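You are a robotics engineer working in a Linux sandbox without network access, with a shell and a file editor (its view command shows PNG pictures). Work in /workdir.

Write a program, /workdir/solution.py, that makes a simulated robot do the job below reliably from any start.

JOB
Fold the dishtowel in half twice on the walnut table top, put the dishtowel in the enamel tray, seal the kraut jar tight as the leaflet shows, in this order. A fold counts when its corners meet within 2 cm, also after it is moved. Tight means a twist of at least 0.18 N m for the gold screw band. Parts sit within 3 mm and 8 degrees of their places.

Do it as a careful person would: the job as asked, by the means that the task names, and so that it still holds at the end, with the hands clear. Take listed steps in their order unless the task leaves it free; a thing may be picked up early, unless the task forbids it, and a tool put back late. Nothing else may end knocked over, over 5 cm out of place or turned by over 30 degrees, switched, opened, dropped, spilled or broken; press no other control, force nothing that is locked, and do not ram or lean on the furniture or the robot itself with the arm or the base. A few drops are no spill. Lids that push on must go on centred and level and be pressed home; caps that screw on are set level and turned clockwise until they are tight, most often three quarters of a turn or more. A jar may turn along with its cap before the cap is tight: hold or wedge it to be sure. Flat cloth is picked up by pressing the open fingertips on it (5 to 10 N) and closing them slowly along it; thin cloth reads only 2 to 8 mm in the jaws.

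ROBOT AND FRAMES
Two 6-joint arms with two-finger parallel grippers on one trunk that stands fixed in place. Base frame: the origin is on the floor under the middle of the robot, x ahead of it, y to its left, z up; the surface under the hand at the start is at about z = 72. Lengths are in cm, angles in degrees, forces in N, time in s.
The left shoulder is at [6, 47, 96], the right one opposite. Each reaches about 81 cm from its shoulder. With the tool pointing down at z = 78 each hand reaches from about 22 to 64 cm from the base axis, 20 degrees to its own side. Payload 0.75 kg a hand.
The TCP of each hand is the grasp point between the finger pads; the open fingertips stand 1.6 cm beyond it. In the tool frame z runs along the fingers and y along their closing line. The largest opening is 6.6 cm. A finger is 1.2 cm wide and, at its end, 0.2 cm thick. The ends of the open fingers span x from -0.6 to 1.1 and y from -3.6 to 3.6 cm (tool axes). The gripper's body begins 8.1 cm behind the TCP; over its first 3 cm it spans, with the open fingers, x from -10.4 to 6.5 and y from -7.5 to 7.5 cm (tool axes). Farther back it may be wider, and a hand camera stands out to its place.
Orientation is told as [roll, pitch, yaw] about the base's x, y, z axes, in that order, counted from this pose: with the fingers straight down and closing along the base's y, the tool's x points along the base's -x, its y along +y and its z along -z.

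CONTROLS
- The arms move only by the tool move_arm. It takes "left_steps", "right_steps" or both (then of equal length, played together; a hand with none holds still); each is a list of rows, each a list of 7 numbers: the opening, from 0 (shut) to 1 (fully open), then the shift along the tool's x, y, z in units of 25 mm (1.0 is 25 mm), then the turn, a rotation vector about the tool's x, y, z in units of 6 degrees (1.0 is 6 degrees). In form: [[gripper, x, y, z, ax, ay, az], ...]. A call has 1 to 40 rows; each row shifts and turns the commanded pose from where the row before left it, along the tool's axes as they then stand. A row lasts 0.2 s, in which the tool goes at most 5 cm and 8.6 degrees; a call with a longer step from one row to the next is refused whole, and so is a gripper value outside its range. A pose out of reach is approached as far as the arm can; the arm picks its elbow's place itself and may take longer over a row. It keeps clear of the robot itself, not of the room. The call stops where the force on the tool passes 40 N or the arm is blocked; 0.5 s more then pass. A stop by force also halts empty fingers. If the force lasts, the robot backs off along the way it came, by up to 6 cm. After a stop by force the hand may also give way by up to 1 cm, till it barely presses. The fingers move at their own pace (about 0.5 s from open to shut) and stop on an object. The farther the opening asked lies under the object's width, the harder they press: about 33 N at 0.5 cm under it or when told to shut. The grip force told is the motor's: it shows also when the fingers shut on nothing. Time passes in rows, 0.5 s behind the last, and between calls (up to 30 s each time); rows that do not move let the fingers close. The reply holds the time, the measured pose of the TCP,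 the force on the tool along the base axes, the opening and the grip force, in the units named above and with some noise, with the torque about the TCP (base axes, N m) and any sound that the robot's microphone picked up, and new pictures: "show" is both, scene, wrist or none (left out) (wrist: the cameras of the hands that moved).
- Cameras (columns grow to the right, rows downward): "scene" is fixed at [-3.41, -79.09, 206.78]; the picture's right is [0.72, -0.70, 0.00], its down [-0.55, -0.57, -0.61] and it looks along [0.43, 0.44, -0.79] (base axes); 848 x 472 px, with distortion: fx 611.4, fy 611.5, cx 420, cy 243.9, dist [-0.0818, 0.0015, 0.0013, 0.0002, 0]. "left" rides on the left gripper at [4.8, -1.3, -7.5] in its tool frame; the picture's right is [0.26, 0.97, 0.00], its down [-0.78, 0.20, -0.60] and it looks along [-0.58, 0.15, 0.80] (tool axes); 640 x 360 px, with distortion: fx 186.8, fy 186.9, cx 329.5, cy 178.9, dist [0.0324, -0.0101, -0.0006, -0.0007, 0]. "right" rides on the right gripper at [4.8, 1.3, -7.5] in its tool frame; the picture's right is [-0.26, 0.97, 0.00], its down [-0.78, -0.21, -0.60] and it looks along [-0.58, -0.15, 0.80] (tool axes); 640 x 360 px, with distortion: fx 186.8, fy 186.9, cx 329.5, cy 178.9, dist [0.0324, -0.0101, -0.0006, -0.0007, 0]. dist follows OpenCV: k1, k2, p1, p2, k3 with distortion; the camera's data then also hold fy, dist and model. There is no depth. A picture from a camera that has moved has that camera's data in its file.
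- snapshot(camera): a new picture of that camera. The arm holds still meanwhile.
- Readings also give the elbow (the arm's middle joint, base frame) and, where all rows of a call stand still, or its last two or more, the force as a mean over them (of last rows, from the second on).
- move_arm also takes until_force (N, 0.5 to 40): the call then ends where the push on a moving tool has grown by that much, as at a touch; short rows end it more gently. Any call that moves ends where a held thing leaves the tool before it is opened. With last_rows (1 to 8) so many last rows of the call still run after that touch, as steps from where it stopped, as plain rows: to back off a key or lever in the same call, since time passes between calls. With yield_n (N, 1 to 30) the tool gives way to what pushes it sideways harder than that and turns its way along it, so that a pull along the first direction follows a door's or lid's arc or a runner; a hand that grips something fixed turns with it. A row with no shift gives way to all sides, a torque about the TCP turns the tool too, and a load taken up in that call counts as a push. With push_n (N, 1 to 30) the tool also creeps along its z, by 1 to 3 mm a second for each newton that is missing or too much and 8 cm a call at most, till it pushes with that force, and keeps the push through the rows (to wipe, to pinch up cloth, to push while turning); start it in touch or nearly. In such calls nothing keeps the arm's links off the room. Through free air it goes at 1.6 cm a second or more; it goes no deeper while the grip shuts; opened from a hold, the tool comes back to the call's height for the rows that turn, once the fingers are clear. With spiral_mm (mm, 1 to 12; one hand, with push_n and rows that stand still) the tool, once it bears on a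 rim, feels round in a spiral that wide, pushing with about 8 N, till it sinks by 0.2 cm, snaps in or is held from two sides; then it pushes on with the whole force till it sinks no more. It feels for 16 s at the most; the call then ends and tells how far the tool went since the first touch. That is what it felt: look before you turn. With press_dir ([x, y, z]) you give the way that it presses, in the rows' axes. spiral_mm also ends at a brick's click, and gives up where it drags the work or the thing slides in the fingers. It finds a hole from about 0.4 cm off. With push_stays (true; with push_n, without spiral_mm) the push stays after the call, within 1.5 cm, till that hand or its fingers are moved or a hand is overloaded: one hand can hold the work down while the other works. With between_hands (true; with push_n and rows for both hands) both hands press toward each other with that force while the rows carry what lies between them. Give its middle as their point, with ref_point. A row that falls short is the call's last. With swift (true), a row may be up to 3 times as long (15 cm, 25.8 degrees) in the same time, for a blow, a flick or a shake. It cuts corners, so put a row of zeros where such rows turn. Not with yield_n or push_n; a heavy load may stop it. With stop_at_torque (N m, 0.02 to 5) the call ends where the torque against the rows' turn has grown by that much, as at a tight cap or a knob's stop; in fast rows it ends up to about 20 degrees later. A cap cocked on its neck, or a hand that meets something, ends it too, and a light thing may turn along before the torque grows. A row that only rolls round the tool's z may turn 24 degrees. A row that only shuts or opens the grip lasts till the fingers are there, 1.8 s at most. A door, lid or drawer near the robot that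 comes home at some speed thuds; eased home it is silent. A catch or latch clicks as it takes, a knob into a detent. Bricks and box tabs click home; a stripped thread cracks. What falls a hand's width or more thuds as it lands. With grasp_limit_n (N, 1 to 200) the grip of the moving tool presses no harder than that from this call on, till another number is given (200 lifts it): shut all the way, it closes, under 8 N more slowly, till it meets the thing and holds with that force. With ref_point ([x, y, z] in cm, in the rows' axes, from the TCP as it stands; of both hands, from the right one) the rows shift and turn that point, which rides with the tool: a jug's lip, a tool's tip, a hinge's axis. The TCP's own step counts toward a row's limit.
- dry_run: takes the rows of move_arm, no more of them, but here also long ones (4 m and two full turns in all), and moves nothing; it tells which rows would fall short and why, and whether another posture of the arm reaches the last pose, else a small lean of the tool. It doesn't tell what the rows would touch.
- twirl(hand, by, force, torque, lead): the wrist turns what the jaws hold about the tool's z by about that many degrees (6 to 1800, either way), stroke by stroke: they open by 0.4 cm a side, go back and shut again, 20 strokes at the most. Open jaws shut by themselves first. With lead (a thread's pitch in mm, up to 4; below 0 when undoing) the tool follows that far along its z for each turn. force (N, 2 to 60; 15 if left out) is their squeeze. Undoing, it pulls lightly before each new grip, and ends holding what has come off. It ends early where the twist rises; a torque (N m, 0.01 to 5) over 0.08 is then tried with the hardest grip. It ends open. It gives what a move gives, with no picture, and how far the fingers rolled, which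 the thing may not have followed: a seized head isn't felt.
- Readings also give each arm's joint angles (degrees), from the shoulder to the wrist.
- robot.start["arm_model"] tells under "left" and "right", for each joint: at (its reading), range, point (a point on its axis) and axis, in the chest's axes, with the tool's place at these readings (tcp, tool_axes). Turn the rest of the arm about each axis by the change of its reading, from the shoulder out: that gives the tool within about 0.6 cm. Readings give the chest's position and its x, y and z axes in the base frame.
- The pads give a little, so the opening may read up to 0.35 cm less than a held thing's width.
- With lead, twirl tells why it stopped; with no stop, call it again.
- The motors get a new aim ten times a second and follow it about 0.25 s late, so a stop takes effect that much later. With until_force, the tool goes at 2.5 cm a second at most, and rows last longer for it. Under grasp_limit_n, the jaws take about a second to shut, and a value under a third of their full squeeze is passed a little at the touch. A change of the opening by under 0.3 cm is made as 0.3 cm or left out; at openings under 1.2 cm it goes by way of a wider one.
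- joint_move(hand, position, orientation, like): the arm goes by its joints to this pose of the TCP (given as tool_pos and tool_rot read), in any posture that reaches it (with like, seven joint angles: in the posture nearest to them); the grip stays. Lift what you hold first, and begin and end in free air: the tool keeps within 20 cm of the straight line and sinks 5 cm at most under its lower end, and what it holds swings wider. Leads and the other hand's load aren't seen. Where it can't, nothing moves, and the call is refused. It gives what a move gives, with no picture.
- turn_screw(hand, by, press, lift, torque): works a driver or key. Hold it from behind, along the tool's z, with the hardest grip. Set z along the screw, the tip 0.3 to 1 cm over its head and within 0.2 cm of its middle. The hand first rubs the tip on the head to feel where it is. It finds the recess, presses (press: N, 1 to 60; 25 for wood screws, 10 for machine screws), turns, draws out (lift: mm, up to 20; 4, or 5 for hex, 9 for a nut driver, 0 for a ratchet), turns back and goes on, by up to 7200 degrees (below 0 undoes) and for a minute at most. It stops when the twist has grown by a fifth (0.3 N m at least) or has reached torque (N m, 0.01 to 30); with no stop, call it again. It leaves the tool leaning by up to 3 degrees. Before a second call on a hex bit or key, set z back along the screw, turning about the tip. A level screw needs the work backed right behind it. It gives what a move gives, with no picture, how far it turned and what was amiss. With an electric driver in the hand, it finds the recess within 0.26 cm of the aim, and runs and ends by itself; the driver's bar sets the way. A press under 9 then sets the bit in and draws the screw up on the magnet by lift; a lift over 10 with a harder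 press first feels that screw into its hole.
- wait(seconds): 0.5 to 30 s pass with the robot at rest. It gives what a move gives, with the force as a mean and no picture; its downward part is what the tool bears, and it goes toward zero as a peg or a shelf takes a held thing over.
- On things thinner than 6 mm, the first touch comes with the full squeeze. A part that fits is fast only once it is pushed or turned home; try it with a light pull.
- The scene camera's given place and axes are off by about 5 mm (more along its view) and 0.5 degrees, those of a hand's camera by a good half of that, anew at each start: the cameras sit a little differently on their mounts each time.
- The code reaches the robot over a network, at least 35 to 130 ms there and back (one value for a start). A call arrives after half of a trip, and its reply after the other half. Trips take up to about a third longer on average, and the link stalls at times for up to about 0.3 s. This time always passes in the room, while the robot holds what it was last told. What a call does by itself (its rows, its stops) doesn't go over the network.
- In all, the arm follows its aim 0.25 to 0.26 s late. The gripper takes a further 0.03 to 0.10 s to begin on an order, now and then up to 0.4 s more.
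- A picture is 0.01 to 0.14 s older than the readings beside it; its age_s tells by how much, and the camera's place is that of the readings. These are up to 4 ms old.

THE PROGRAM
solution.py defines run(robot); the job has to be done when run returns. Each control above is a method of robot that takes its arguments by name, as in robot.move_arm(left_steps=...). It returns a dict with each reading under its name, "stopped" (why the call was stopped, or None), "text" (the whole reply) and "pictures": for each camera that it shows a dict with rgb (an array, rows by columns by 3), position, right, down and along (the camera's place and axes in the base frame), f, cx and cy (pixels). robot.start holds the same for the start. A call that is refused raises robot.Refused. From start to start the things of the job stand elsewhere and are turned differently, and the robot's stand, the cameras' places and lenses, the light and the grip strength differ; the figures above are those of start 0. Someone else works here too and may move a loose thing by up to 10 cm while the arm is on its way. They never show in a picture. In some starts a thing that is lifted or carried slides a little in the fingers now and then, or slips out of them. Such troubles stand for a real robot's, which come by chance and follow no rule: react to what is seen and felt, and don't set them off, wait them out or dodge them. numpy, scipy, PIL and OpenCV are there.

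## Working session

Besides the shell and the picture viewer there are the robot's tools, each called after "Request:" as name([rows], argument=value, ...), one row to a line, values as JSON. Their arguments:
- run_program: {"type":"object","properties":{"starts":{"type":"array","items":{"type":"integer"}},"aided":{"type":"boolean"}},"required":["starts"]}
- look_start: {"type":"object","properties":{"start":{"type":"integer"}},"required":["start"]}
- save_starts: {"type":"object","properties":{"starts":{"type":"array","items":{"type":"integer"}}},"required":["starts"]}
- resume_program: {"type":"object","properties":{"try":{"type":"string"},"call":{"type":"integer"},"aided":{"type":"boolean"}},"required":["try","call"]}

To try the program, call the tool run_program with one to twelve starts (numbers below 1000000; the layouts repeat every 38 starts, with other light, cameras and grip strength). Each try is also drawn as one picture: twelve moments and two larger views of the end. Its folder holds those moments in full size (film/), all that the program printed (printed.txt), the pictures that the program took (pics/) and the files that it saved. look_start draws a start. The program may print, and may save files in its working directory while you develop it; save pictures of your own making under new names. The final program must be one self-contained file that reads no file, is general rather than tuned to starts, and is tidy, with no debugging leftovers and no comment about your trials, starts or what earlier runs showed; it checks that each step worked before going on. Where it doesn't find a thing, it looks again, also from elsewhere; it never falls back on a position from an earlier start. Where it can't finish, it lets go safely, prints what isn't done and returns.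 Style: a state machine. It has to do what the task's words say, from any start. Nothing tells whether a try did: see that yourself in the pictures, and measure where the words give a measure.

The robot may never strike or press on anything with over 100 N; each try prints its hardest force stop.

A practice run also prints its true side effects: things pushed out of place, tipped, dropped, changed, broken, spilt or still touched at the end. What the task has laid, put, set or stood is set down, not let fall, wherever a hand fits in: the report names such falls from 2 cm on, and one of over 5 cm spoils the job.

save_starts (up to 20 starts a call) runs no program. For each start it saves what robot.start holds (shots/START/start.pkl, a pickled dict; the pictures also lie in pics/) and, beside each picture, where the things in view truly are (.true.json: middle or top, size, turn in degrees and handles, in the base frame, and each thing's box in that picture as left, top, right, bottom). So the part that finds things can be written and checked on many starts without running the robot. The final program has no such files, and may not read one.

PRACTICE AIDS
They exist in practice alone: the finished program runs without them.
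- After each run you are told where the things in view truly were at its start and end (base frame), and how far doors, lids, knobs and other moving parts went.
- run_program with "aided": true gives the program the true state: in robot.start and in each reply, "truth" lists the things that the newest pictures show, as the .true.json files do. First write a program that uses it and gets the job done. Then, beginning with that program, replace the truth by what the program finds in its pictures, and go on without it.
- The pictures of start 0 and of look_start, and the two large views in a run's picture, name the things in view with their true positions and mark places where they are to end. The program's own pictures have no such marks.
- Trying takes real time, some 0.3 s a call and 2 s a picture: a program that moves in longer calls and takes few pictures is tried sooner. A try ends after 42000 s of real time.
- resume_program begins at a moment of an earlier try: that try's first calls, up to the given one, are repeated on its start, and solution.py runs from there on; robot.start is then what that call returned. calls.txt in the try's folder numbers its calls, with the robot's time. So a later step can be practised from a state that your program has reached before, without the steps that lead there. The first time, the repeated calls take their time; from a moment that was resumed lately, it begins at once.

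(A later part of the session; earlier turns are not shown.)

```bash
cd /workdir; ls; wc -l src/*.py; cat mk.sh; cat dev/p1.py; cat dev/z2.py
```

```text
dev
mk.sh
ov.py
ov.txt
ov2.py
pics
runs
shots
solution.py
src
start0
v
   314 src/a_base.py
   270 src/b_view.py
   110 src/c_rig.py
   212 src/d_body.py
   152 src/e_scene.py
   280 src/f_hand.py
   279 src/g_seal.py
   489 src/h_towel.py
   229 src/i_job.py
  2335 total
#!/bin/sh
# usage: mk.sh DEVFILE...
cd /workdir; (cat src/[a-y]_*.py; cat dev/harness.py; for f in "$@"; do cat dev/$f.py; done) > solution.py; python -c "import solution"
MODES=dict(cloth=[2,4,5,8,14,44],seal=[]); FRESH=[]; LOOK=[0,13]; KEYS=[]; PLAN={}
def corners(): return np.array(TAP.T['dishtowel']['own_corners'])
def spread():
    C=corners(); return np.round([norm(C[i]-C[j]) for i,j in((0,3),(1,2),(0,1),(3,2),(0,2),(1,3))],1)
def note(f,tag,views=None):
    p=f.patch; C=corners(); H=np.array(TAP.T['dishtowel']['corners']); m=(C[0]+C[3])/2
    TAP.kept.append((len(TAP.log)-1,tag,(p.middle,p.heading,p.length,p.breadth),C,H))
    if tag=='flat': return log(tag,'err',(p.middle-C.mean(0))[:2],round(p.heading-bearing(C[0]-C[1]+C[3]-C[2]),1),round(p.length,1),round(p.breadth,1))
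    if tag=='fitted': return log(tag,p.middle[:2],round(p.heading),round(p.length,1),round(p.breadth,1),'corners at',np.array([(C.mean(0)-p.middle)@p.along,(C.mean(0)-p.middle)@p.across]),H.tolist())
    if tag in('laid','pinned','slid','gripped','released','before','spun','raised','wall'): return log(tag,spread()[:2],' '.join(f"c{i}({(C[i]-p.middle)@p.along:+.1f},{(C[i]-p.middle)@p.across:+.1f},{C[i,2]-72:.1f})" for i in(0,3,2,1)))
    log(tag,'REL',' '.join(f"c{i}({(C[i]-m)@p.along:+.1f},{(C[i]-m)@p.across:+.1f})" for i in(0,3,2,1)),'max',spread().max(),'z',(C[[0,3,2,1],2]-72).round(1).tolist(),'top',TAP.T['dishtowel']['top_z'],'m',m[:2].round(1).tolist(),'w',TAP.rig.right.width)
def true_left(f,c,hd):
    C=corners(); t=level(C[0]+C[3])/2+.65*toward(hd); log('left corner err',round((c-t)@toward(hd),2),round((c-t)@toward(hd+90),2),'heading',round(hd,1)); return c if c.any() else t
def true_scene(scene):
    T=TAP.T; scene.near_edge=T[NAMES['table']]['top'][0]-34.5
    for k in ['jar']+PARTS:
        if t:=T.get(NAMES[k]):
            b=Body(k,np.zeros(3),turn(UP*t['yaw']*1.7)@turn(X*t['tilt']*(t['tilt']>5))@UP); scene.bodies[k]=b.moved(np.array(t['centre'])-b.middle).resting(t['foot_top_z'][0] if t['tilt']<30 else 72)
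    if t:=T.get(NAMES['board']): scene.boxes['board']=Box(at_height(t.get('centre',t.get('top')),72),(19.4,8.4,2),turn(UP*(t['yaw']+90)))

def dump_towel(job):
    rig,h=job.rig,job.handler; R=rig.right; C=corners()
    for a in rig.arms: job.free_hand(a)
    h.park(rig.left); c=np.array(TAP.T['dishtowel']['centre']); tray=h.scene.boxes['tray'].middle
    if c[1]<-24: return h.park(R)
    p=at_height(c+([-2,-14,0] if spread().max()>45 else [0,-3,0]),TABLE+.2+FINGER); p[0]=min(p[0],50); B=tool_axes(90,0)
    h.travel(R,(p+UP*3,B),6)
    for k in range(3):
        rig.move({R:[(p,B,6),(p,B,None,-UP*10)]},speed=5,free=False,still=1,may_stop=True); rig.grip([R],3,0,0); rig.move({R:[(p+UP*3,B)]},speed=6,free=False,may_stop=True)
        if R.width>.1: break
    q=np.array([min(tray[0],50),tray[1]-6,84]); rig.move({R:[(p+[0,-8,8],B),(q,B),(q+[0,-8,-2],B)]},free=False,may_stop=True); rig.grip([R],JAWS); h.park(R)
def on_trouble(job,state):
    if state==job.give_up and MODE=='full' and 'jar' in job.scene.bodies and not hasattr(job,'dumped') and len(job.undone)>1:
        job.dumped=1; job.handler.set_aside(); dump_towel(job); job.undone=job.undone[-1:]; return job.place_jar
    return state
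_survey,_parts,_jar,_towel=Job.survey,Job.find_parts,Job.place_jar,Job.find_towel
def cached(job):
    if not os.path.exists(f'/workdir/dev/cal/{START}.v2') or START in FRESH:
        n=_survey(job); t=job.scene.boxes['tray']; pickle.dump([(a.offsets,a.sag,a.mount) for a in job.rig.arms],open('cal.pkl','wb')); return n
    job.scene.boxes=cached_calibration(job.rig)[0].boxes; job.scene.near_edge=TAP.T[NAMES['table']]['top'][0]-34.5
    return job.find_parts
def parts(job):
    if MODE!='cloth': _parts(job)
    else:
        true_scene(job.scene)
        for a in job.rig.arms: job.handler.park(a)
    if MODE=='seal': job.dumped=1; dump_towel(job); job.undone=job.undone[-1:]; return job.place_jar
    if job.views: return job.find_towel
    C=corners(); job.folder.patch=Patch(C.mean(0)+[.4,-.4,0],bearing(C[0]-C[1]+C[3]-C[2])-1,LENGTH,WIDTH)
    return job.look_for_towel if START in LOOK else job.make_room
def jar(job): return _jar(job) if MODE!='cloth' else None
Job.survey,Job.find_parts,Job.place_jar=cached,parts,jar
def experiment(tap):
    global MODE
    MODE=next((m for m,ss in MODES.items() if START in ss),'full')
    if START in PLAN: globals().update(zip(KEYS,PLAN[START])); log(PLAN[START])
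    job=Job(tap); tap.rig=job.rig; tap.job=job; job.run()
```

```bash
cd /workdir; cat src/a_base.py src/f_hand.py
```

```text
"""Fold a dishtowel twice, lay it in the tray, and seal the kraut jar with its airlock lid.

Lengths are in cm and angles in degrees. A pose is a pair (position, axes as columns).
"""
import collections
import contextlib
import functools
import itertools

import cv2
import numpy as np
from scipy import ndimage, optimize, sparse

X, Y, UP = np.eye(3)
TABLE = 72.0
FINGER = 1.6        # from the TCP to the fingertips
JAWS = 6.6          # largest opening
JOINTS = [0, 1, 3, 4, 5, 6]
POINTING_DOWN = np.diag([-1.0, 1.0, -1.0])
FINGER_SECTIONS = np.array([        # corners of a finger's cross sections, from its inner face
    [[-half, 0, z], [half, 0, z], [half, thick, z], [-half, thick, z]]
    for z, half, thick in ((1.6, 0.62, 0.25), (0, 0.9, 0.8), (-2.8, 1.5, 2.2), (-3.8, 2.2, 4.0), (-8, 2.4, 4.3))])


class Trouble(Exception):
    """A step did not work."""


# ---------------------------------------------------------------- geometry

def norm(v):
    return np.linalg.norm(v, axis=-1)


def unit(v):
    v = np.asarray(v, float)
    return v / np.maximum(norm(v), 1e-12)[..., None]


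def turn(vector):
    """Rotation matrix of a rotation vector."""
    return cv2.Rodrigues(np.radians(np.asarray(vector, float)))[0]


def turn_of(matrix):
    """Rotation vector of a rotation matrix."""
    half = (matrix - matrix.T)[[2, 0, 1], [1, 2, 0]] / 2
    cosine = (np.trace(matrix) - 1) / 2
    if cosine < -0.99:
        return np.degrees(cv2.Rodrigues(np.ascontiguousarray(matrix))[0].ravel())
    return unit(half) * np.degrees(np.arctan2(norm(half), cosine))


def angle(a, b):
    return np.degrees(np.arccos(np.clip(np.sum(unit(a) * unit(b), -1), -1, 1)))


def swing(a, b):
    """The smallest rotation that takes direction a to direction b."""
    return turn(unit(np.cross(a, b) + 1e-9 * Y) * angle(a, b))


def bearing(v):
    return np.degrees(np.arctan2(v[1], v[0]))


def toward(heading):
    return turn(UP * heading) @ X


def wrap(degrees, period=360):
    return (degrees + period / 2) % period - period / 2


def at_height(point, z):
    return np.array([point[0], point[1], z], float)


def tool_axes(heading, tilt=0.0, roll=0.0):
    """Fingers down with the camera behind them, then tipped forward along the heading."""
    return turn(UP * heading) @ turn(-Y * tilt) @ turn(X * roll) @ POINTING_DOWN


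def grid(low, high, step, z):
    """Points over a rectangle of the plane at height z, x along the rows and y along the columns."""
    xs, ys = (np.arange(low[k], high[k], step) for k in (0, 1))
    return np.stack(np.meshgrid(xs, ys, [z], indexing="ij"), -1)[:, :, 0]


def box_distance(beyond):
    """Signed distance from a box, given how far points lie beyond its faces."""
    return norm(np.maximum(beyond, 0)) + np.minimum(beyond.max(-1), 0)


def raised(pose, height):
    return pose[0] + UP * height, pose[1]


def cross_matrix(v):
    return np.cross(np.eye(3), v[..., None, :])


# ---------------------------------------------------------------- arms

class Arm:
    """Kinematics of one arm, with its calibration and an estimate of its joints' friction.

    A joint moves only once its command leads it by more than its friction holds. The lead
    needed is the middle of that dead band plus or minus its half width; both are tracked.
    """

    STIFFNESS = np.array([300.0, 300, 300, 60, 60, 60])     # N cm per degree
    HALF_BAND = np.array([0.16, 0.0, 0.45, 0.18, 0.25, 0.16])
    FINE_GAIN = np.array([4.0, 22, 6, 2, 2.5, 1.5])         # lead per degree still to go

    def __init__(self, name, reading):
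        self.name = name
        model = reading["arm_model"][name]
        chest = np.round(reading["chest position"], 1)
        self.home = np.array(model["at"])[JOINTS]
        self.limits = np.array(model["range"])[JOINTS]
        self.pivots = np.array(model["point"])[JOINTS] + chest
        self.hinges = unit(np.array(model["axis"])[JOINTS])
        self.tool = np.array(model["tcp"]) + chest, turn(turn_of(np.array(model["tool_axes"]).T))
        self.shoulder = self.pivots[1]
        self.hand = np.sign(self.hinges[0, 2])          # the arms are mirror images
        self.wrist_length = norm(self.tool[0] - self.pivots[4])
        self.span = norm(self.pivots[2] - self.shoulder) + norm(self.pivots[4] - self.pivots[2])
        self.offsets, self.sag, self.white = np.zeros(6), np.zeros(6), np.ones(3)
        self.band = np.zeros((6, 2))
        self.band_doubt = np.tile(np.diag([0.5, 0.04]) ** 2, (6, 1, 1))
        self.read(reading)
        self.opening = self.width
        self.forget_command()
        camera = reading["pictures"][name]
        position, axes = self.command
        self.mount = (axes.T @ (camera["position"] - position), axes.T @ camera_axes(camera))

    def forward(self, q):
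        """Tool pose and Jacobian (per degree) for joint angles q."""
        axes, shift, hinges, pivots = np.eye(3), np.zeros(3), [], []
        for hinge, pivot, change in zip(self.hinges, self.pivots, q - self.home):
            hinges.append(axes @ hinge)
            pivots.append(axes @ pivot + shift)
            step = turn(hinge * change)
            shift = shift + axes @ (pivot - step @ pivot)
            axes = axes @ step
        position, hinges = axes @ self.tool[0] + shift, np.array(hinges)
        levers = np.radians(np.cross(hinges, position - np.array(pivots)))
        return position, axes @ self.tool[1], np.vstack([levers.T, hinges.T])

    def inverse(self, position, axes, q):
        for _ in range(60):
            p, r, jacobian = self.forward(q)
            error = np.r_[position - p, turn_of(axes @ r.T)]
            if np.abs(error).max() < 1e-3:
                break
            step = np.linalg.solve(jacobian.T @ jacobian + 1e-5 * np.eye(6), jacobian.T @ error)
            q = q + step * min(1, 15 / np.abs(step).max())
        return q

    def levers(self, q):
        """Lever of the hand's weight about each joint."""
        _, axes, jacobian = self.forward(q)
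        return -np.degrees(jacobian[2]) + np.cross(jacobian[3:].T, 11 * axes[:, 2])[:, 2]

    def true_pose(self, q):
        return self.forward(q + self.offsets + self.sag * self.levers(q))[:2]

    def joints_for(self, position, axes, near=None):
        """Joint readings at which the tool truly has this pose."""
        if near is None:
            near = np.array([0.0, 15, 90, 0, 70, 0])
            near[0] = self.hand * bearing(position - self.wrist_length * axes[:, 2] - self.shoulder)
            upright = swing(axes[:, 2], -UP) @ axes
            near[5] = wrap(near[0] - self.hand * bearing(-upright[:, 0]))
        q = self.inverse(position, axes, near + self.offsets) - self.offsets
        return q - self.sag * self.levers(q)

    def stretch(self, position, axes):
        """How much the arm lacks of being straight."""
        return self.span - norm(position - self.wrist_length * axes[:, 2] - self.shoulder)

    def reaches(self, position, axes, spare=2.5):
        if self.stretch(position, axes) < spare:
            return False
        q = self.joints_for(position, axes)
        return bool(np.all((q > self.limits[:, 0] + 4) & (q < self.limits[:, 1] - 4)) and abs(q[3]) < 110 and q[4] > 18
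                    and norm(self.true_pose(q)[0] - position) < 0.1)

    @property
    def pose(self):
        return self.true_pose(self.q)

    def camera_pose(self, q):
        position, axes = self.true_pose(q)
        return position + axes @ self.mount[0], axes @ self.mount[1]

    def read(self, reading):
        """Take the joint angles, refined by the tool's pose, whose position has finer digits."""
        roll, pitch, yaw = reading[self.name + "_tool_rot"]
        q = np.array(reading[self.name + "_joint angles"])[JOINTS]
        position, axes, jacobian = self.forward(q)
        error = np.r_[reading[self.name + "_tool_pos"] - position, turn_of(tool_axes(yaw, -pitch, roll) @ axes.T)]
        weighted = jacobian.T * [25, 25, 25, 1, 1, 1]
        self.q = q + np.linalg.solve(weighted @ jacobian + np.eye(6), weighted @ error)
        self.width = reading[self.name + "_gripper_width"]
        self.force = np.array(reading.get(self.name + "_mean force", reading[self.name + "_wrist_force"]))
        self.torque = np.array(reading[self.name + "_wrist_torque"])

    def forget_command(self):
        """The robot has made the measured pose its commanded one."""
        self.aim = self.q.copy()
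        self.command = self.forward(self.aim)[:2]
        self.goal, self.push = self.pose, np.zeros(3)
        self.band[:, 0] = 0
        self.band_doubt[:, 0, :] = self.band_doubt[:, :, 0] = 0
        self.band_doubt[:, 0, 0] = 0.3 ** 2

    def dead_band(self, q):
        load = max(self.levers(q)[1], 10)
        middle = self.band[:, 0] + [0, 0.4 - 0.026 * load, 0.05, 0, -0.05, 0]
        half = self.band[:, 1] + self.HALF_BAND + [0, 0.026 * load, 0, 0, 0, 0]
        return middle, np.maximum(half, 0.03)

    def learn_friction(self, before):
        """Kalman update of the dead bands after a move through free air."""
        middle, half = self.dead_band(self.q)
        travel = min(norm(self.q - before), 40)
        self.band_doubt += np.diag([0.04 + 0.008 * travel, 0.001 * travel]) ** 2
        for j in np.flatnonzero(np.abs(self.stroke) > 0.25):
            row = np.array([1, np.sign(self.stroke[j])])
            surprise = self.farthest[j] - self.q[j] - row[1] * half[j] - middle[j]
            gain = self.band_doubt[j] @ row / (row @ self.band_doubt[j] @ row + 0.08 ** 2)
            self.band[j] += gain * surprise
            self.band_doubt[j] -= np.outer(gain, row @ self.band_doubt[j])
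        self.band[:, 0] += 0.5 * (np.abs(self.stroke) <= 0.25) * np.clip(self.wanted - self.q, -0.15, 0.15)

    def error(self):
        """How far the fingers are from their goal."""
        (p0, r0), (p1, r1) = self.pose, self.goal
        return norm(p1 - p0) + 2 * np.radians(norm(turn_of(r0.T @ r1)))

    def split_turn(self, pose):
        """The turn from the goal to a pose, as a swing and a spin that the wrist's range allows."""
        whole, spin = self.goal[1].T @ pose[1], 0.0
        if norm(turn_of(whole)) > (45 if abs(self.q[5]) < 125 else 8):
            spin = self.hand * (self.joints_for(*pose)[5] - self.joints_for(*self.goal)[5])
        return turn_of(whole @ turn(-UP * spin)), spin

    def turn_to(self, pose):
        rest, spin = self.split_turn(pose)
        return norm(rest + UP * spin)

    def path(self, pose, count):
        """Poses on the straight way from the goal to a pose, which becomes the goal."""
        (p0, r0), (p1, r1) = self.goal, pose
        rest, spin = self.split_turn(pose)
        self.goal = np.array(p1, float), r1
        return [(p0 + (p1 - p0) * t, r0 @ turn(rest * t) @ turn(UP * spin * t))
                for t in np.arange(1, count + 1) / count]

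    def row_toward(self, aim, opening):
        """The longest allowed row toward these joint angles."""
        self.aim = aim
        position, axes, _ = self.forward(aim)
        shift = self.command[1].T @ (position - self.command[0])
        spin = turn_of(self.command[1].T @ axes)
        share = 1 / max(1, norm(shift) / 4.9, norm(spin) / 8.5)
        self.arrived = share == 1
        self.command = self.command[0] + self.command[1] @ shift * share, self.command[1] @ turn(spin * share)
        return [float(np.clip(opening / JAWS, 0, 1)), *(shift * share / 2.5).tolist(), *(spin * share / 6).tolist()]

    def rows(self, poses, openings, pushes):
        """Rows that lead each joint by its friction, and by what makes the tool push as asked."""
        rows, q = [], self.q
        self.wanted, self.stroke = self.q, np.zeros(6)
        for pose, opening, push in zip(poses, openings, pushes):
            q = self.joints_for(*pose, q)
            step = q - self.wanted
            self.stroke = np.where(step * self.stroke < -1e-4, 0, self.stroke) + step
            self.wanted = q
            middle, half = self.dead_band(q)
            lead = middle + half * np.tanh(self.FINE_GAIN * self.stroke / half)
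            lead += np.degrees(self.forward(q)[2][:3].T @ push) / self.STIFFNESS
            rows.append(self.row_toward(q + lead, opening))
        while not self.arrived:
            rows.append(self.row_toward(self.aim, self.opening))
        self.farthest = self.aim
        return rows

    def stirring_rows(self, point, shift, radius, phase):
        """Rows that shift a point of the tool and swing it out and back in a level spiral.

        The motion comes mostly from the wrist, so that the big joints keep pressing down.
        """
        position, _, jacobian = self.forward(self.q)
        ease = np.array([0.3, 0, 0.1, 1, 1, 0])
        motion = jacobian[:3] + np.radians(np.cross(jacobian[3:].T, point - position)).T
        joints = ease[:, None] * np.linalg.pinv(motion * ease)
        centre = self.aim + joints @ shift
        offsets = [radius * np.sin(np.pi * step / 18) ** 0.6 * toward(phase + 55 * step) for step in range(1, 18)]
        return [self.row_toward(centre + joints @ offset, self.opening) for offset in offsets + [np.zeros(3)]]

    def rolling_rows(self, degrees, pace):
        """Rows that turn the last joint alone, clockwise as seen from behind the hand."""
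        count, spin = int(np.ceil(abs(degrees) / pace)), turn(UP * degrees)
        self.command, self.goal = (self.command[0], self.command[1] @ spin), (self.goal[0], self.goal[1] @ spin)
        self.aim = self.inverse(*self.command, self.aim + np.eye(6)[5] * self.hand * degrees)
        return [[float(self.opening / JAWS), 0, 0, 0, 0, 0, float(degrees / count / 6)]] * count

    def resting_row(self):
        """A row that takes the lead off the joints, which would else creep on."""
        return self.row_toward(self.wanted + self.dead_band(self.wanted)[0], self.opening)


# ---------------------------------------------------------------- handling the round things

GRIPS = {       # radius, the stretch of the body's height that the fingertips may take, and the force
    "jar": (2.55, 10.2, 11.2, 200), "weight": (0.475, 0.95, 2.0, 20), "gasket": (2.55, 0.13, 0.4, 14),
    "lid": (1.19, 1.1, 2.0, 20), "band": (2.88, 0.5, 1.5, 200), "bung": (1.1, 1.15, 1.6, 12),
    "chamber": (1.6, 2.0, 3.6, 16), "bell": (0.95, 2.2, 2.7, 10), "cap": (1.9, 0.4, 1.2, 14),
}
OVERVIEW = ((33, 18), (31, 36), (35, 53), (52, 53), (66, 47), (49, 35), (64, 28), (50, 16))
FARTHER = ((50, -4), (34, -4))


def grip_opening(name):
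    return min(2 * GRIPS[name][0] + 1.4, JAWS)


def nominal_load(name, slant):
    """A body in the frame of a tool that grips it at this angle to its axis."""
    _, low, high, _ = GRIPS[name]
    axis = UP @ tool_axes(0, slant)
    height = (low + high) / 2 + ((high - low) / 2 - 0.62 * abs(axis[0])) * axis[2]
    beyond = (UP - axis * axis[2]) * 0.55 / max(abs(axis[0]), 0.5)
    return Body(name, FINGER * UP - beyond - axis * height, axis)


def bringing(load, target, axes):
    """The tool pose, turned as little as can be from these axes, that has its load at a target."""
< truncated lines 343-347 >
...ler:
    """Moves the hands among the things, and the round things with the left hand."""

    def __init__(self, rig, scene):
        self.rig, self.scene, self.arm = rig, scene, rig.left
        self.load = None        # the body in the left hand, in the tool's frame

    def load_of(self, arm):
        return self.load if arm is self.arm else None

    def plan_for(self, arm):
        self.scene.mind_hand(next(other for other in self.rig.arms if other is not arm).goal)

    def hopping(self, way, margins, openings, load):
        """The poses of a way, raised where they would have less room than the margins."""
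        lifts, steps = np.zeros(len(way)), np.arange(len(way))
        for k in steps:
            while lifts[k] < 20:
                lack = margins[k] - min(self.scene.room(raised(way[k], lifts[k]), width, load=load) for width in openings)
                if lack <= 0:
                    break
                lifts[k] += max(lack, 0.5)
        lifts = np.max(lifts - 2.0 * np.maximum(np.abs(steps - steps[:, None]) - 1, 0), 1)
        return [raised(step, lift) for step, lift in zip(way, lifts)]

    def travel(self, arm, pose, opening=None, look=False):
        """Take a hand to a pose, over whatever is in the way."""
        self.plan_for(arm)
        start, opening = arm.goal, arm.opening if opening is None else opening
        load = self.load_of(arm)
        count = int(max(norm(pose[0] - start[0]) / 2.7, arm.turn_to(pose) / 6.4)) + 1
        way, arm.goal = [start] + arm.path(pose, count), start
        margins = [min(1.5, *(norm(p[:2] - end[:2]) / 2 + norm(turn_of(axes.T @ r)) / 12 - 0.3 for end, axes in (start, pose)))
                   for p, r in way]
        way = self.hopping(way, margins, [arm.width] if load else [arm.width, opening], load)
        for position, axes in way[1:-1]:
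            position -= unit(at_height(position - arm.shoulder, 0)) * max(0, 3 - arm.stretch(position, axes))
        way = way[int(way[0][0][2] == start[0][2]):] + [pose] * int(way[-1][0][2] > pose[0][2] + 0.01)
        plans = {arm: [(*step, opening) for step in way]}
        return self.rig.move_and_look(plans, speed=20)[0] if look else self.rig.move(plans, speed=20, still=1)

    def park(self, arm):
        side = np.sign(arm.shoulder[1])
        self.travel(arm, (np.array([33, 30 * side, 95.0]), tool_axes(-45 * side, 10)), None if self.load_of(arm) else JAWS)

    def viewpoint(self, arm, spot, distance, steep, heading):
        """A pose that sees a spot, as near as can be to this angle from the vertical and this heading."""
        self.plan_for(arm)
        sight = unit((1.8, 0, FINGER) - arm.mount[0])
        options = itertools.product(range(-180, 180, 15), range(-45, 46, 15), (0, 4, 8))
        for spin, lean, more in sorted(options, key=lambda o: abs(o[0]) / 4 + abs(o[1]) + 4 * o[2]):
            axes = tool_axes(heading + spin, steep + lean - angle(sight, UP))
            pose = spot - axes @ (arm.mount[0] + sight * (distance + more)), axes
            if arm.stretch(*pose) > 4 and self.scene.room(pose, JAWS, load=self.load_of(arm)) > 1.5 and arm.reaches(*pose):
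                return pose
        raise Trouble("there is no way to look at " + str(spot.round()))

    def look_at(self, arm, *sight):
        return self.travel(arm, self.viewpoint(arm, *sight), None if self.load_of(arm) else JAWS, look=True)

    def overview(self, spots=OVERVIEW):
        return [self.look_at(self.arm, np.array([x, y, TABLE]), 27, 5, 100 if x > 45 and y > 5 else 60 * (y > 5)) for x, y in spots]

    def inspect(self, name):
        """Look at a body from close by, and search for it if it is not where it was."""
        for attempt in range(2):
            last = self.scene.bodies.get(name)
            for distance, span in ((16, 2), (25, 14)) * bool(last):
                heading = bearing(last.middle - self.arm.shoulder)
                views = [self.look_at(self.arm, last.middle, distance, 22, heading + spin) for spin in (60, -15)]
                if self.scene.search(name, views, (last.middle - span - 6, last.middle + span + 6), SURE):
                    return self.scene.bodies[name]
            self.scene.bodies.pop(name, None)
            if attempt or not self.scene.search(name, self.overview(OVERVIEW + FARTHER), WHOLE_AREA):
                raise Trouble(f"the {name} is not to be found")

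    def strain(self, load, pose):
        """By how much the arm is too straight: there its friction reads as a force that stops it."""
        return max(0, (11 if load.name == "jar" else 5.5) - self.arm.stretch(*pose))

    def best_pose(self, load, target, heading, without=()):
        """A roomy and reachable tool pose that has a load at a target, near a heading; or None."""
        self.plan_for(self.arm)
        frame = turn(UP * bearing(target.axis)) @ turn(Y * target.lean)
        opening, options = grip_opening(load.name), []
        for spin in range(0, 360, 12):
            pose = bringing(load, target, frame @ tool_axes(spin) @ swing(load.axis, -UP))
            if angle(pose[1][:, 2], -UP) < 62 and abs(pose[1][2, 1]) < 0.3 and self.arm.stretch(*pose) > 2.5:
                room = min(self.scene.room(raised(pose, lift), opening, (load.name, *without)) for lift in (0, 4))
                cost = abs(wrap(bearing(np.cross(pose[1][:, 1], UP)) - heading)) / 90 - 3 * min(room, 0.6)
                cost += self.strain(load, pose) / 4
                options += [(cost, pose)] * bool(room > 0)
        return next((pose for _, pose in sorted(options, key=lambda option: option[0])
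                     if self.arm.reaches(*pose) and self.arm.reaches(*raised(pose, 4))), None)

    def grasps(self, body, limit=180, without=("peg",)):
        """Ways to pick a body up, as pairs of the load that it makes and the tool's pose; the best first."""
        found = []
        for slant in sorted({*range(-180, 181, 10), -15, -5, 5, 15}):
            if abs(slant) <= limit and abs(abs(slant) - body.lean) <= 50:
                load = nominal_load(body.name, slant)
                if pose := self.best_pose(load, body, bearing(body.middle - self.arm.shoulder) + 30, without):
                    found.append((abs(slant) + 7 * self.strain(load, pose), load, pose))
        return [grasp[1:] for grasp in sorted(found, key=lambda grasp: grasp[0])]

    def pick(self, load, pose):
        """Pick a body up and hold it just clear of where it was."""
        rig, arm, name = self.rig, self.arm, load.name
        body, (radius, _, _, force) = self.scene.bodies[name], GRIPS[name]
        hover = body.hull()[:, 2].max() + 1.2 - (pose[0] + FINGER * pose[1][:, 2])[2]
        view = self.travel(arm, raised(pose, hover), grip_opening(name), look=True)
        others, slack = self.scene.others(), (1, 1, 0.08) + ((1, 1, 5) if 12 < body.lean < 168 else (0.1, 0.1, 0.1))
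        body = body.aligned([view], others, 0.8).fitted([view], others, slack)
        log('low look', describe(body)) #DEV
        if body.merit < SURE - 0.3 * (name == "jar"):
            raise Trouble(f"the {name} is no longer there")
        pose = bringing(load, body, pose[1])
        rig.move({arm: [raised(pose, hover - 0.6)]}, speed=6, still=1)
        rig.settle([arm], 0.15, 2)
        rig.move({arm: [pose]}, speed=5, still=1)
        rig.settle([arm], 0.08, 3)
        load = body.seen_from(arm.pose)
        log('at grasp', round(arm.error(), 2), load.foot, arm.force) #DEV
        rig.grip([arm], 0, 0, grasp_limit_n=force)
        log('gripped', arm.width) #DEV
        if not radius < arm.width < 2 * radius + 0.3:
            self.release(name)
            raise Trouble(f"the {name} is not in the fingers")
        self.load = load.moved(-Y * load.middle[1])
        del self.scene.bodies[name]

    def holds(self):
        return self.arm.width > GRIPS[self.load.name][0]

    def held(self):
        return self.load.carried(self.arm.pose)

    def measure_load(self, views, base=()):
        """Fit the load to the views; it may have slid in the fingers."""
        name, frame, others = self.load.name, self.arm.pose[1], self.scene.others()
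        fit = self.held().fitted(views, others, (0.1, 0.1, 0.1, 0.5, 1.5, 0.5), (3, 2, 2, 1.5, 1.5), frame)
        if fit.merit < 0.75:
            guesses = [self.held().moved(0, turn(frame[:, 1] * lean)).aligned(views, others, 1.0, frame[:, [0, 2, 1]])
                       for lean in (0, -8, 8, -18, 18)]
            slid = max(guesses, key=lambda guess: guess.merit).fitted(views, others, (0.5, 0.1, 0.5, 1, 8, 1), frame=frame)
            fit = slid if slid.merit > fit.merit + 0.06 else fit
        self.load = fit.seen_from(self.arm.pose)
        log('load', self.load.foot, self.load.axis, 'merit', round(fit.merit, 2), 'w', self.arm.width, describe(fit)) #DEV
        if not self.holds():
            raise Trouble(f"the {name} has slipped out")

    def release(self, name, gap=1.2):
        """Open the fingers and draw the hand up."""
        opening = min(max(self.arm.width, 2 * GRIPS[name][0]) + gap, JAWS)
        if self.load:
            self.scene.bodies[name], self.load = self.held(), None
        self.rig.grip([self.arm], opening, opening)
        self.rig.move({self.arm: [raised(self.arm.pose, 1.0)]}, speed=4, free=False)
        self.rig.move({self.arm: [raised(self.arm.goal, 3.5)]}, speed=8, still=1)

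    def free_spots(self, body, avoid):
        """Places on the table within easy reach and away from a point, the best first."""
        spots = grid((self.scene.near_edge + 5, 12), (58, 46), 2.0, TABLE + 0.5).reshape(-1, 3)
        gaps, reach = self.scene.gaps(spots, (body.name,)), norm((spots - self.arm.shoulder)[:, :2])
        cost = 0.05 * norm(spots - body.middle) + np.maximum(7 - gaps, 0) + 0.3 * np.maximum(np.abs(reach - 42) - 7, 0)
        cost += 0.6 * np.maximum(16 - norm(spots - avoid), 0)
        return spots[np.argsort(cost)[:9:3]]

    def relay(self, body, avoid):
        """Put a body down at a handier place away from a point, as upright as can be had."""
        grasps, spots = self.grasps(body), self.free_spots(body, avoid)
        leans = (0, 90) if body.lean < 120 else (90, 100)
        for lean, (load, pose), spot, spin in itertools.product(leans, grasps, spots, (0, 180, 90, -90)):
            heading = bearing(spot - self.arm.shoulder)
            target = Body(body.name, spot, turn(np.cross(UP, toward(heading + spin)) * lean) @ UP).resting(TABLE)
            if (lean or not spin) and abs(angle(load.axis, -UP) - lean) < 50 and (down := self.best_pose(load, target, heading)):
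                self.pick(load, pose)
                return self.put_down(target, down[1])
        raise Trouble(f"there is no way to move the {body.name}")

    def lift(self):
        self.measure_load(self.rig.move_and_look({self.arm: [raised(self.arm.goal, 1.8)]}, speed=5))

    def put_down(self, target, axes):
        self.lift()
        self.measure_load([self.travel(self.arm, raised(bringing(self.load, target, axes), 1.5), look=True)])
        pose = bringing(self.load, target, axes)
        self.rig.move({self.arm: [raised(pose, 0.3)]}, speed=5, still=1)
        self.rig.settle([self.arm], 0.1, 2)
        self.rig.move({self.arm: [(*raised(pose, -0.1), None, -UP)]}, speed=3, free=False, still=1)
        self.release(target.name)

    def set_aside(self):
        """Put down what is in the left hand, or give it up if it has slipped out."""
        if not self.load:
            return
        body = self.held()
        if self.holds() and body.name != "jar":
            return self.put_down(Body(body.name, self.free_spots(body, body.foot)[0], body.axis).resting(TABLE), self.arm.goal[1])
        if self.holds():
            self.rig.move({self.arm: [raised(self.arm.pose, TABLE - body.bottom())]}, speed=2, free=False, still=2, may_stop=True)
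        self.release(body.name)
        self.scene.bodies[body.name] = body.resting(TABLE)

    def jar_route(self):
        """Points along a way among the things to a place where both hands can work at the jar."""
        jar = self.scene.bodies["jar"]
        points = grid((self.scene.near_edge + 6, -8), (78, 50), 1.0, TABLE + 1.2)
        index, points = np.arange(points[..., 0].size).reshape(points.shape[:2]), points.reshape(-1, 3)
        gaps = self.scene.gaps(points, ("jar",)) - jar.radius
        reach = norm((points - self.arm.shoulder)[:, :2])
        toll = np.interp(gaps, (0.3, 0.7, 2), (40, 6, 1)) + np.interp(reach, (58, 70, 74), (0, 2, 200))
        a, b = np.hstack([[index[:-1, 1:-1].ravel(), np.roll(index, (-i, -j), (0, 1))[:-1, 1:-1].ravel()]
                          for i, j in ((0, 1), (1, 0), (1, 1), (1, -1))])
        graph = sparse.csr_matrix(((toll[a] + toll[b]) / 2 * norm(points[a] - points[b]), (a, b)), (len(points),) * 2)
        way, previous = sparse.csgraph.dijkstra(graph, False, norm(points - jar.foot).argmin(), True)
        cost = (0.03 * way + np.maximum(reach - 49, 0) ** 2 / 4 + np.maximum(8 - gaps, 0) ** 2 / 3 + 0.3 * np.maximum(points[:, 0] - 46, 0)
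                + 0.5 * np.maximum(norm((points - self.rig.right.shoulder)[:, :2]) - 72, 0))
        route = [cost.argmin()]
        while previous[route[0]] >= 0:
            route.insert(0, previous[route[0]])
        return ndimage.uniform_filter1d(np.vstack([jar.foot, points[route]]), 3, 0, mode="nearest")

    def move_jar(self):
        rig, arm, jar = self.rig, self.arm, self.inspect("jar")
        route = self.jar_route()
        for name in PARTS:
            if name in self.scene.bodies and norm((self.scene.bodies[name].middle - route[-1])[:2]) < 11 and name != "gasket":
                self.relay(self.inspect(name), route[-1])
        route = self.jar_route()
        log('route', route[0], route[-1], len(route)) #DEV
        for load, pose in self.grasps(jar, 50):
            way = [bringing(load, Body("jar", at_height(point, jar.foot[2])), pose[1]) for point in route[::-2][::-1]]
            if all(arm.reaches(*raised(step, 4)) and self.scene.room(step, JAWS, ("jar",)) > 0.5 for step in way):
                break
        else:
            raise Trouble("there is no way to move the jar")
        self.pick(load, pose)
        down = at_height(way[-1][0], arm.goal[0][2]), arm.goal[1]
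        way = [(at_height(position, down[0][2] + 0.7), down[1]) for position, _ in [arm.goal] + way]
        way = [(*step, None, 6 * UP) for step in self.hopping(way, [0.4] * len(way), [arm.width], self.load)]
        log('jar lifts', max(w[0][2] for w in way) - down[0][2]) #DEV
        rig.move({arm: way[:1]}, speed=3, free=False, still=1)
        log('jar up', arm.pose[0] - arm.goal[0]) #DEV
        rig.move({arm: way[1:]}, speed=9, free=False, still=1)
        log('jar there', arm.pose[0] - arm.goal[0], arm.width, arm.force) #DEV
        rig.move({arm: [(*down, None, -UP)]}, speed=2, free=False, still=2)
        self.release("jar")
```

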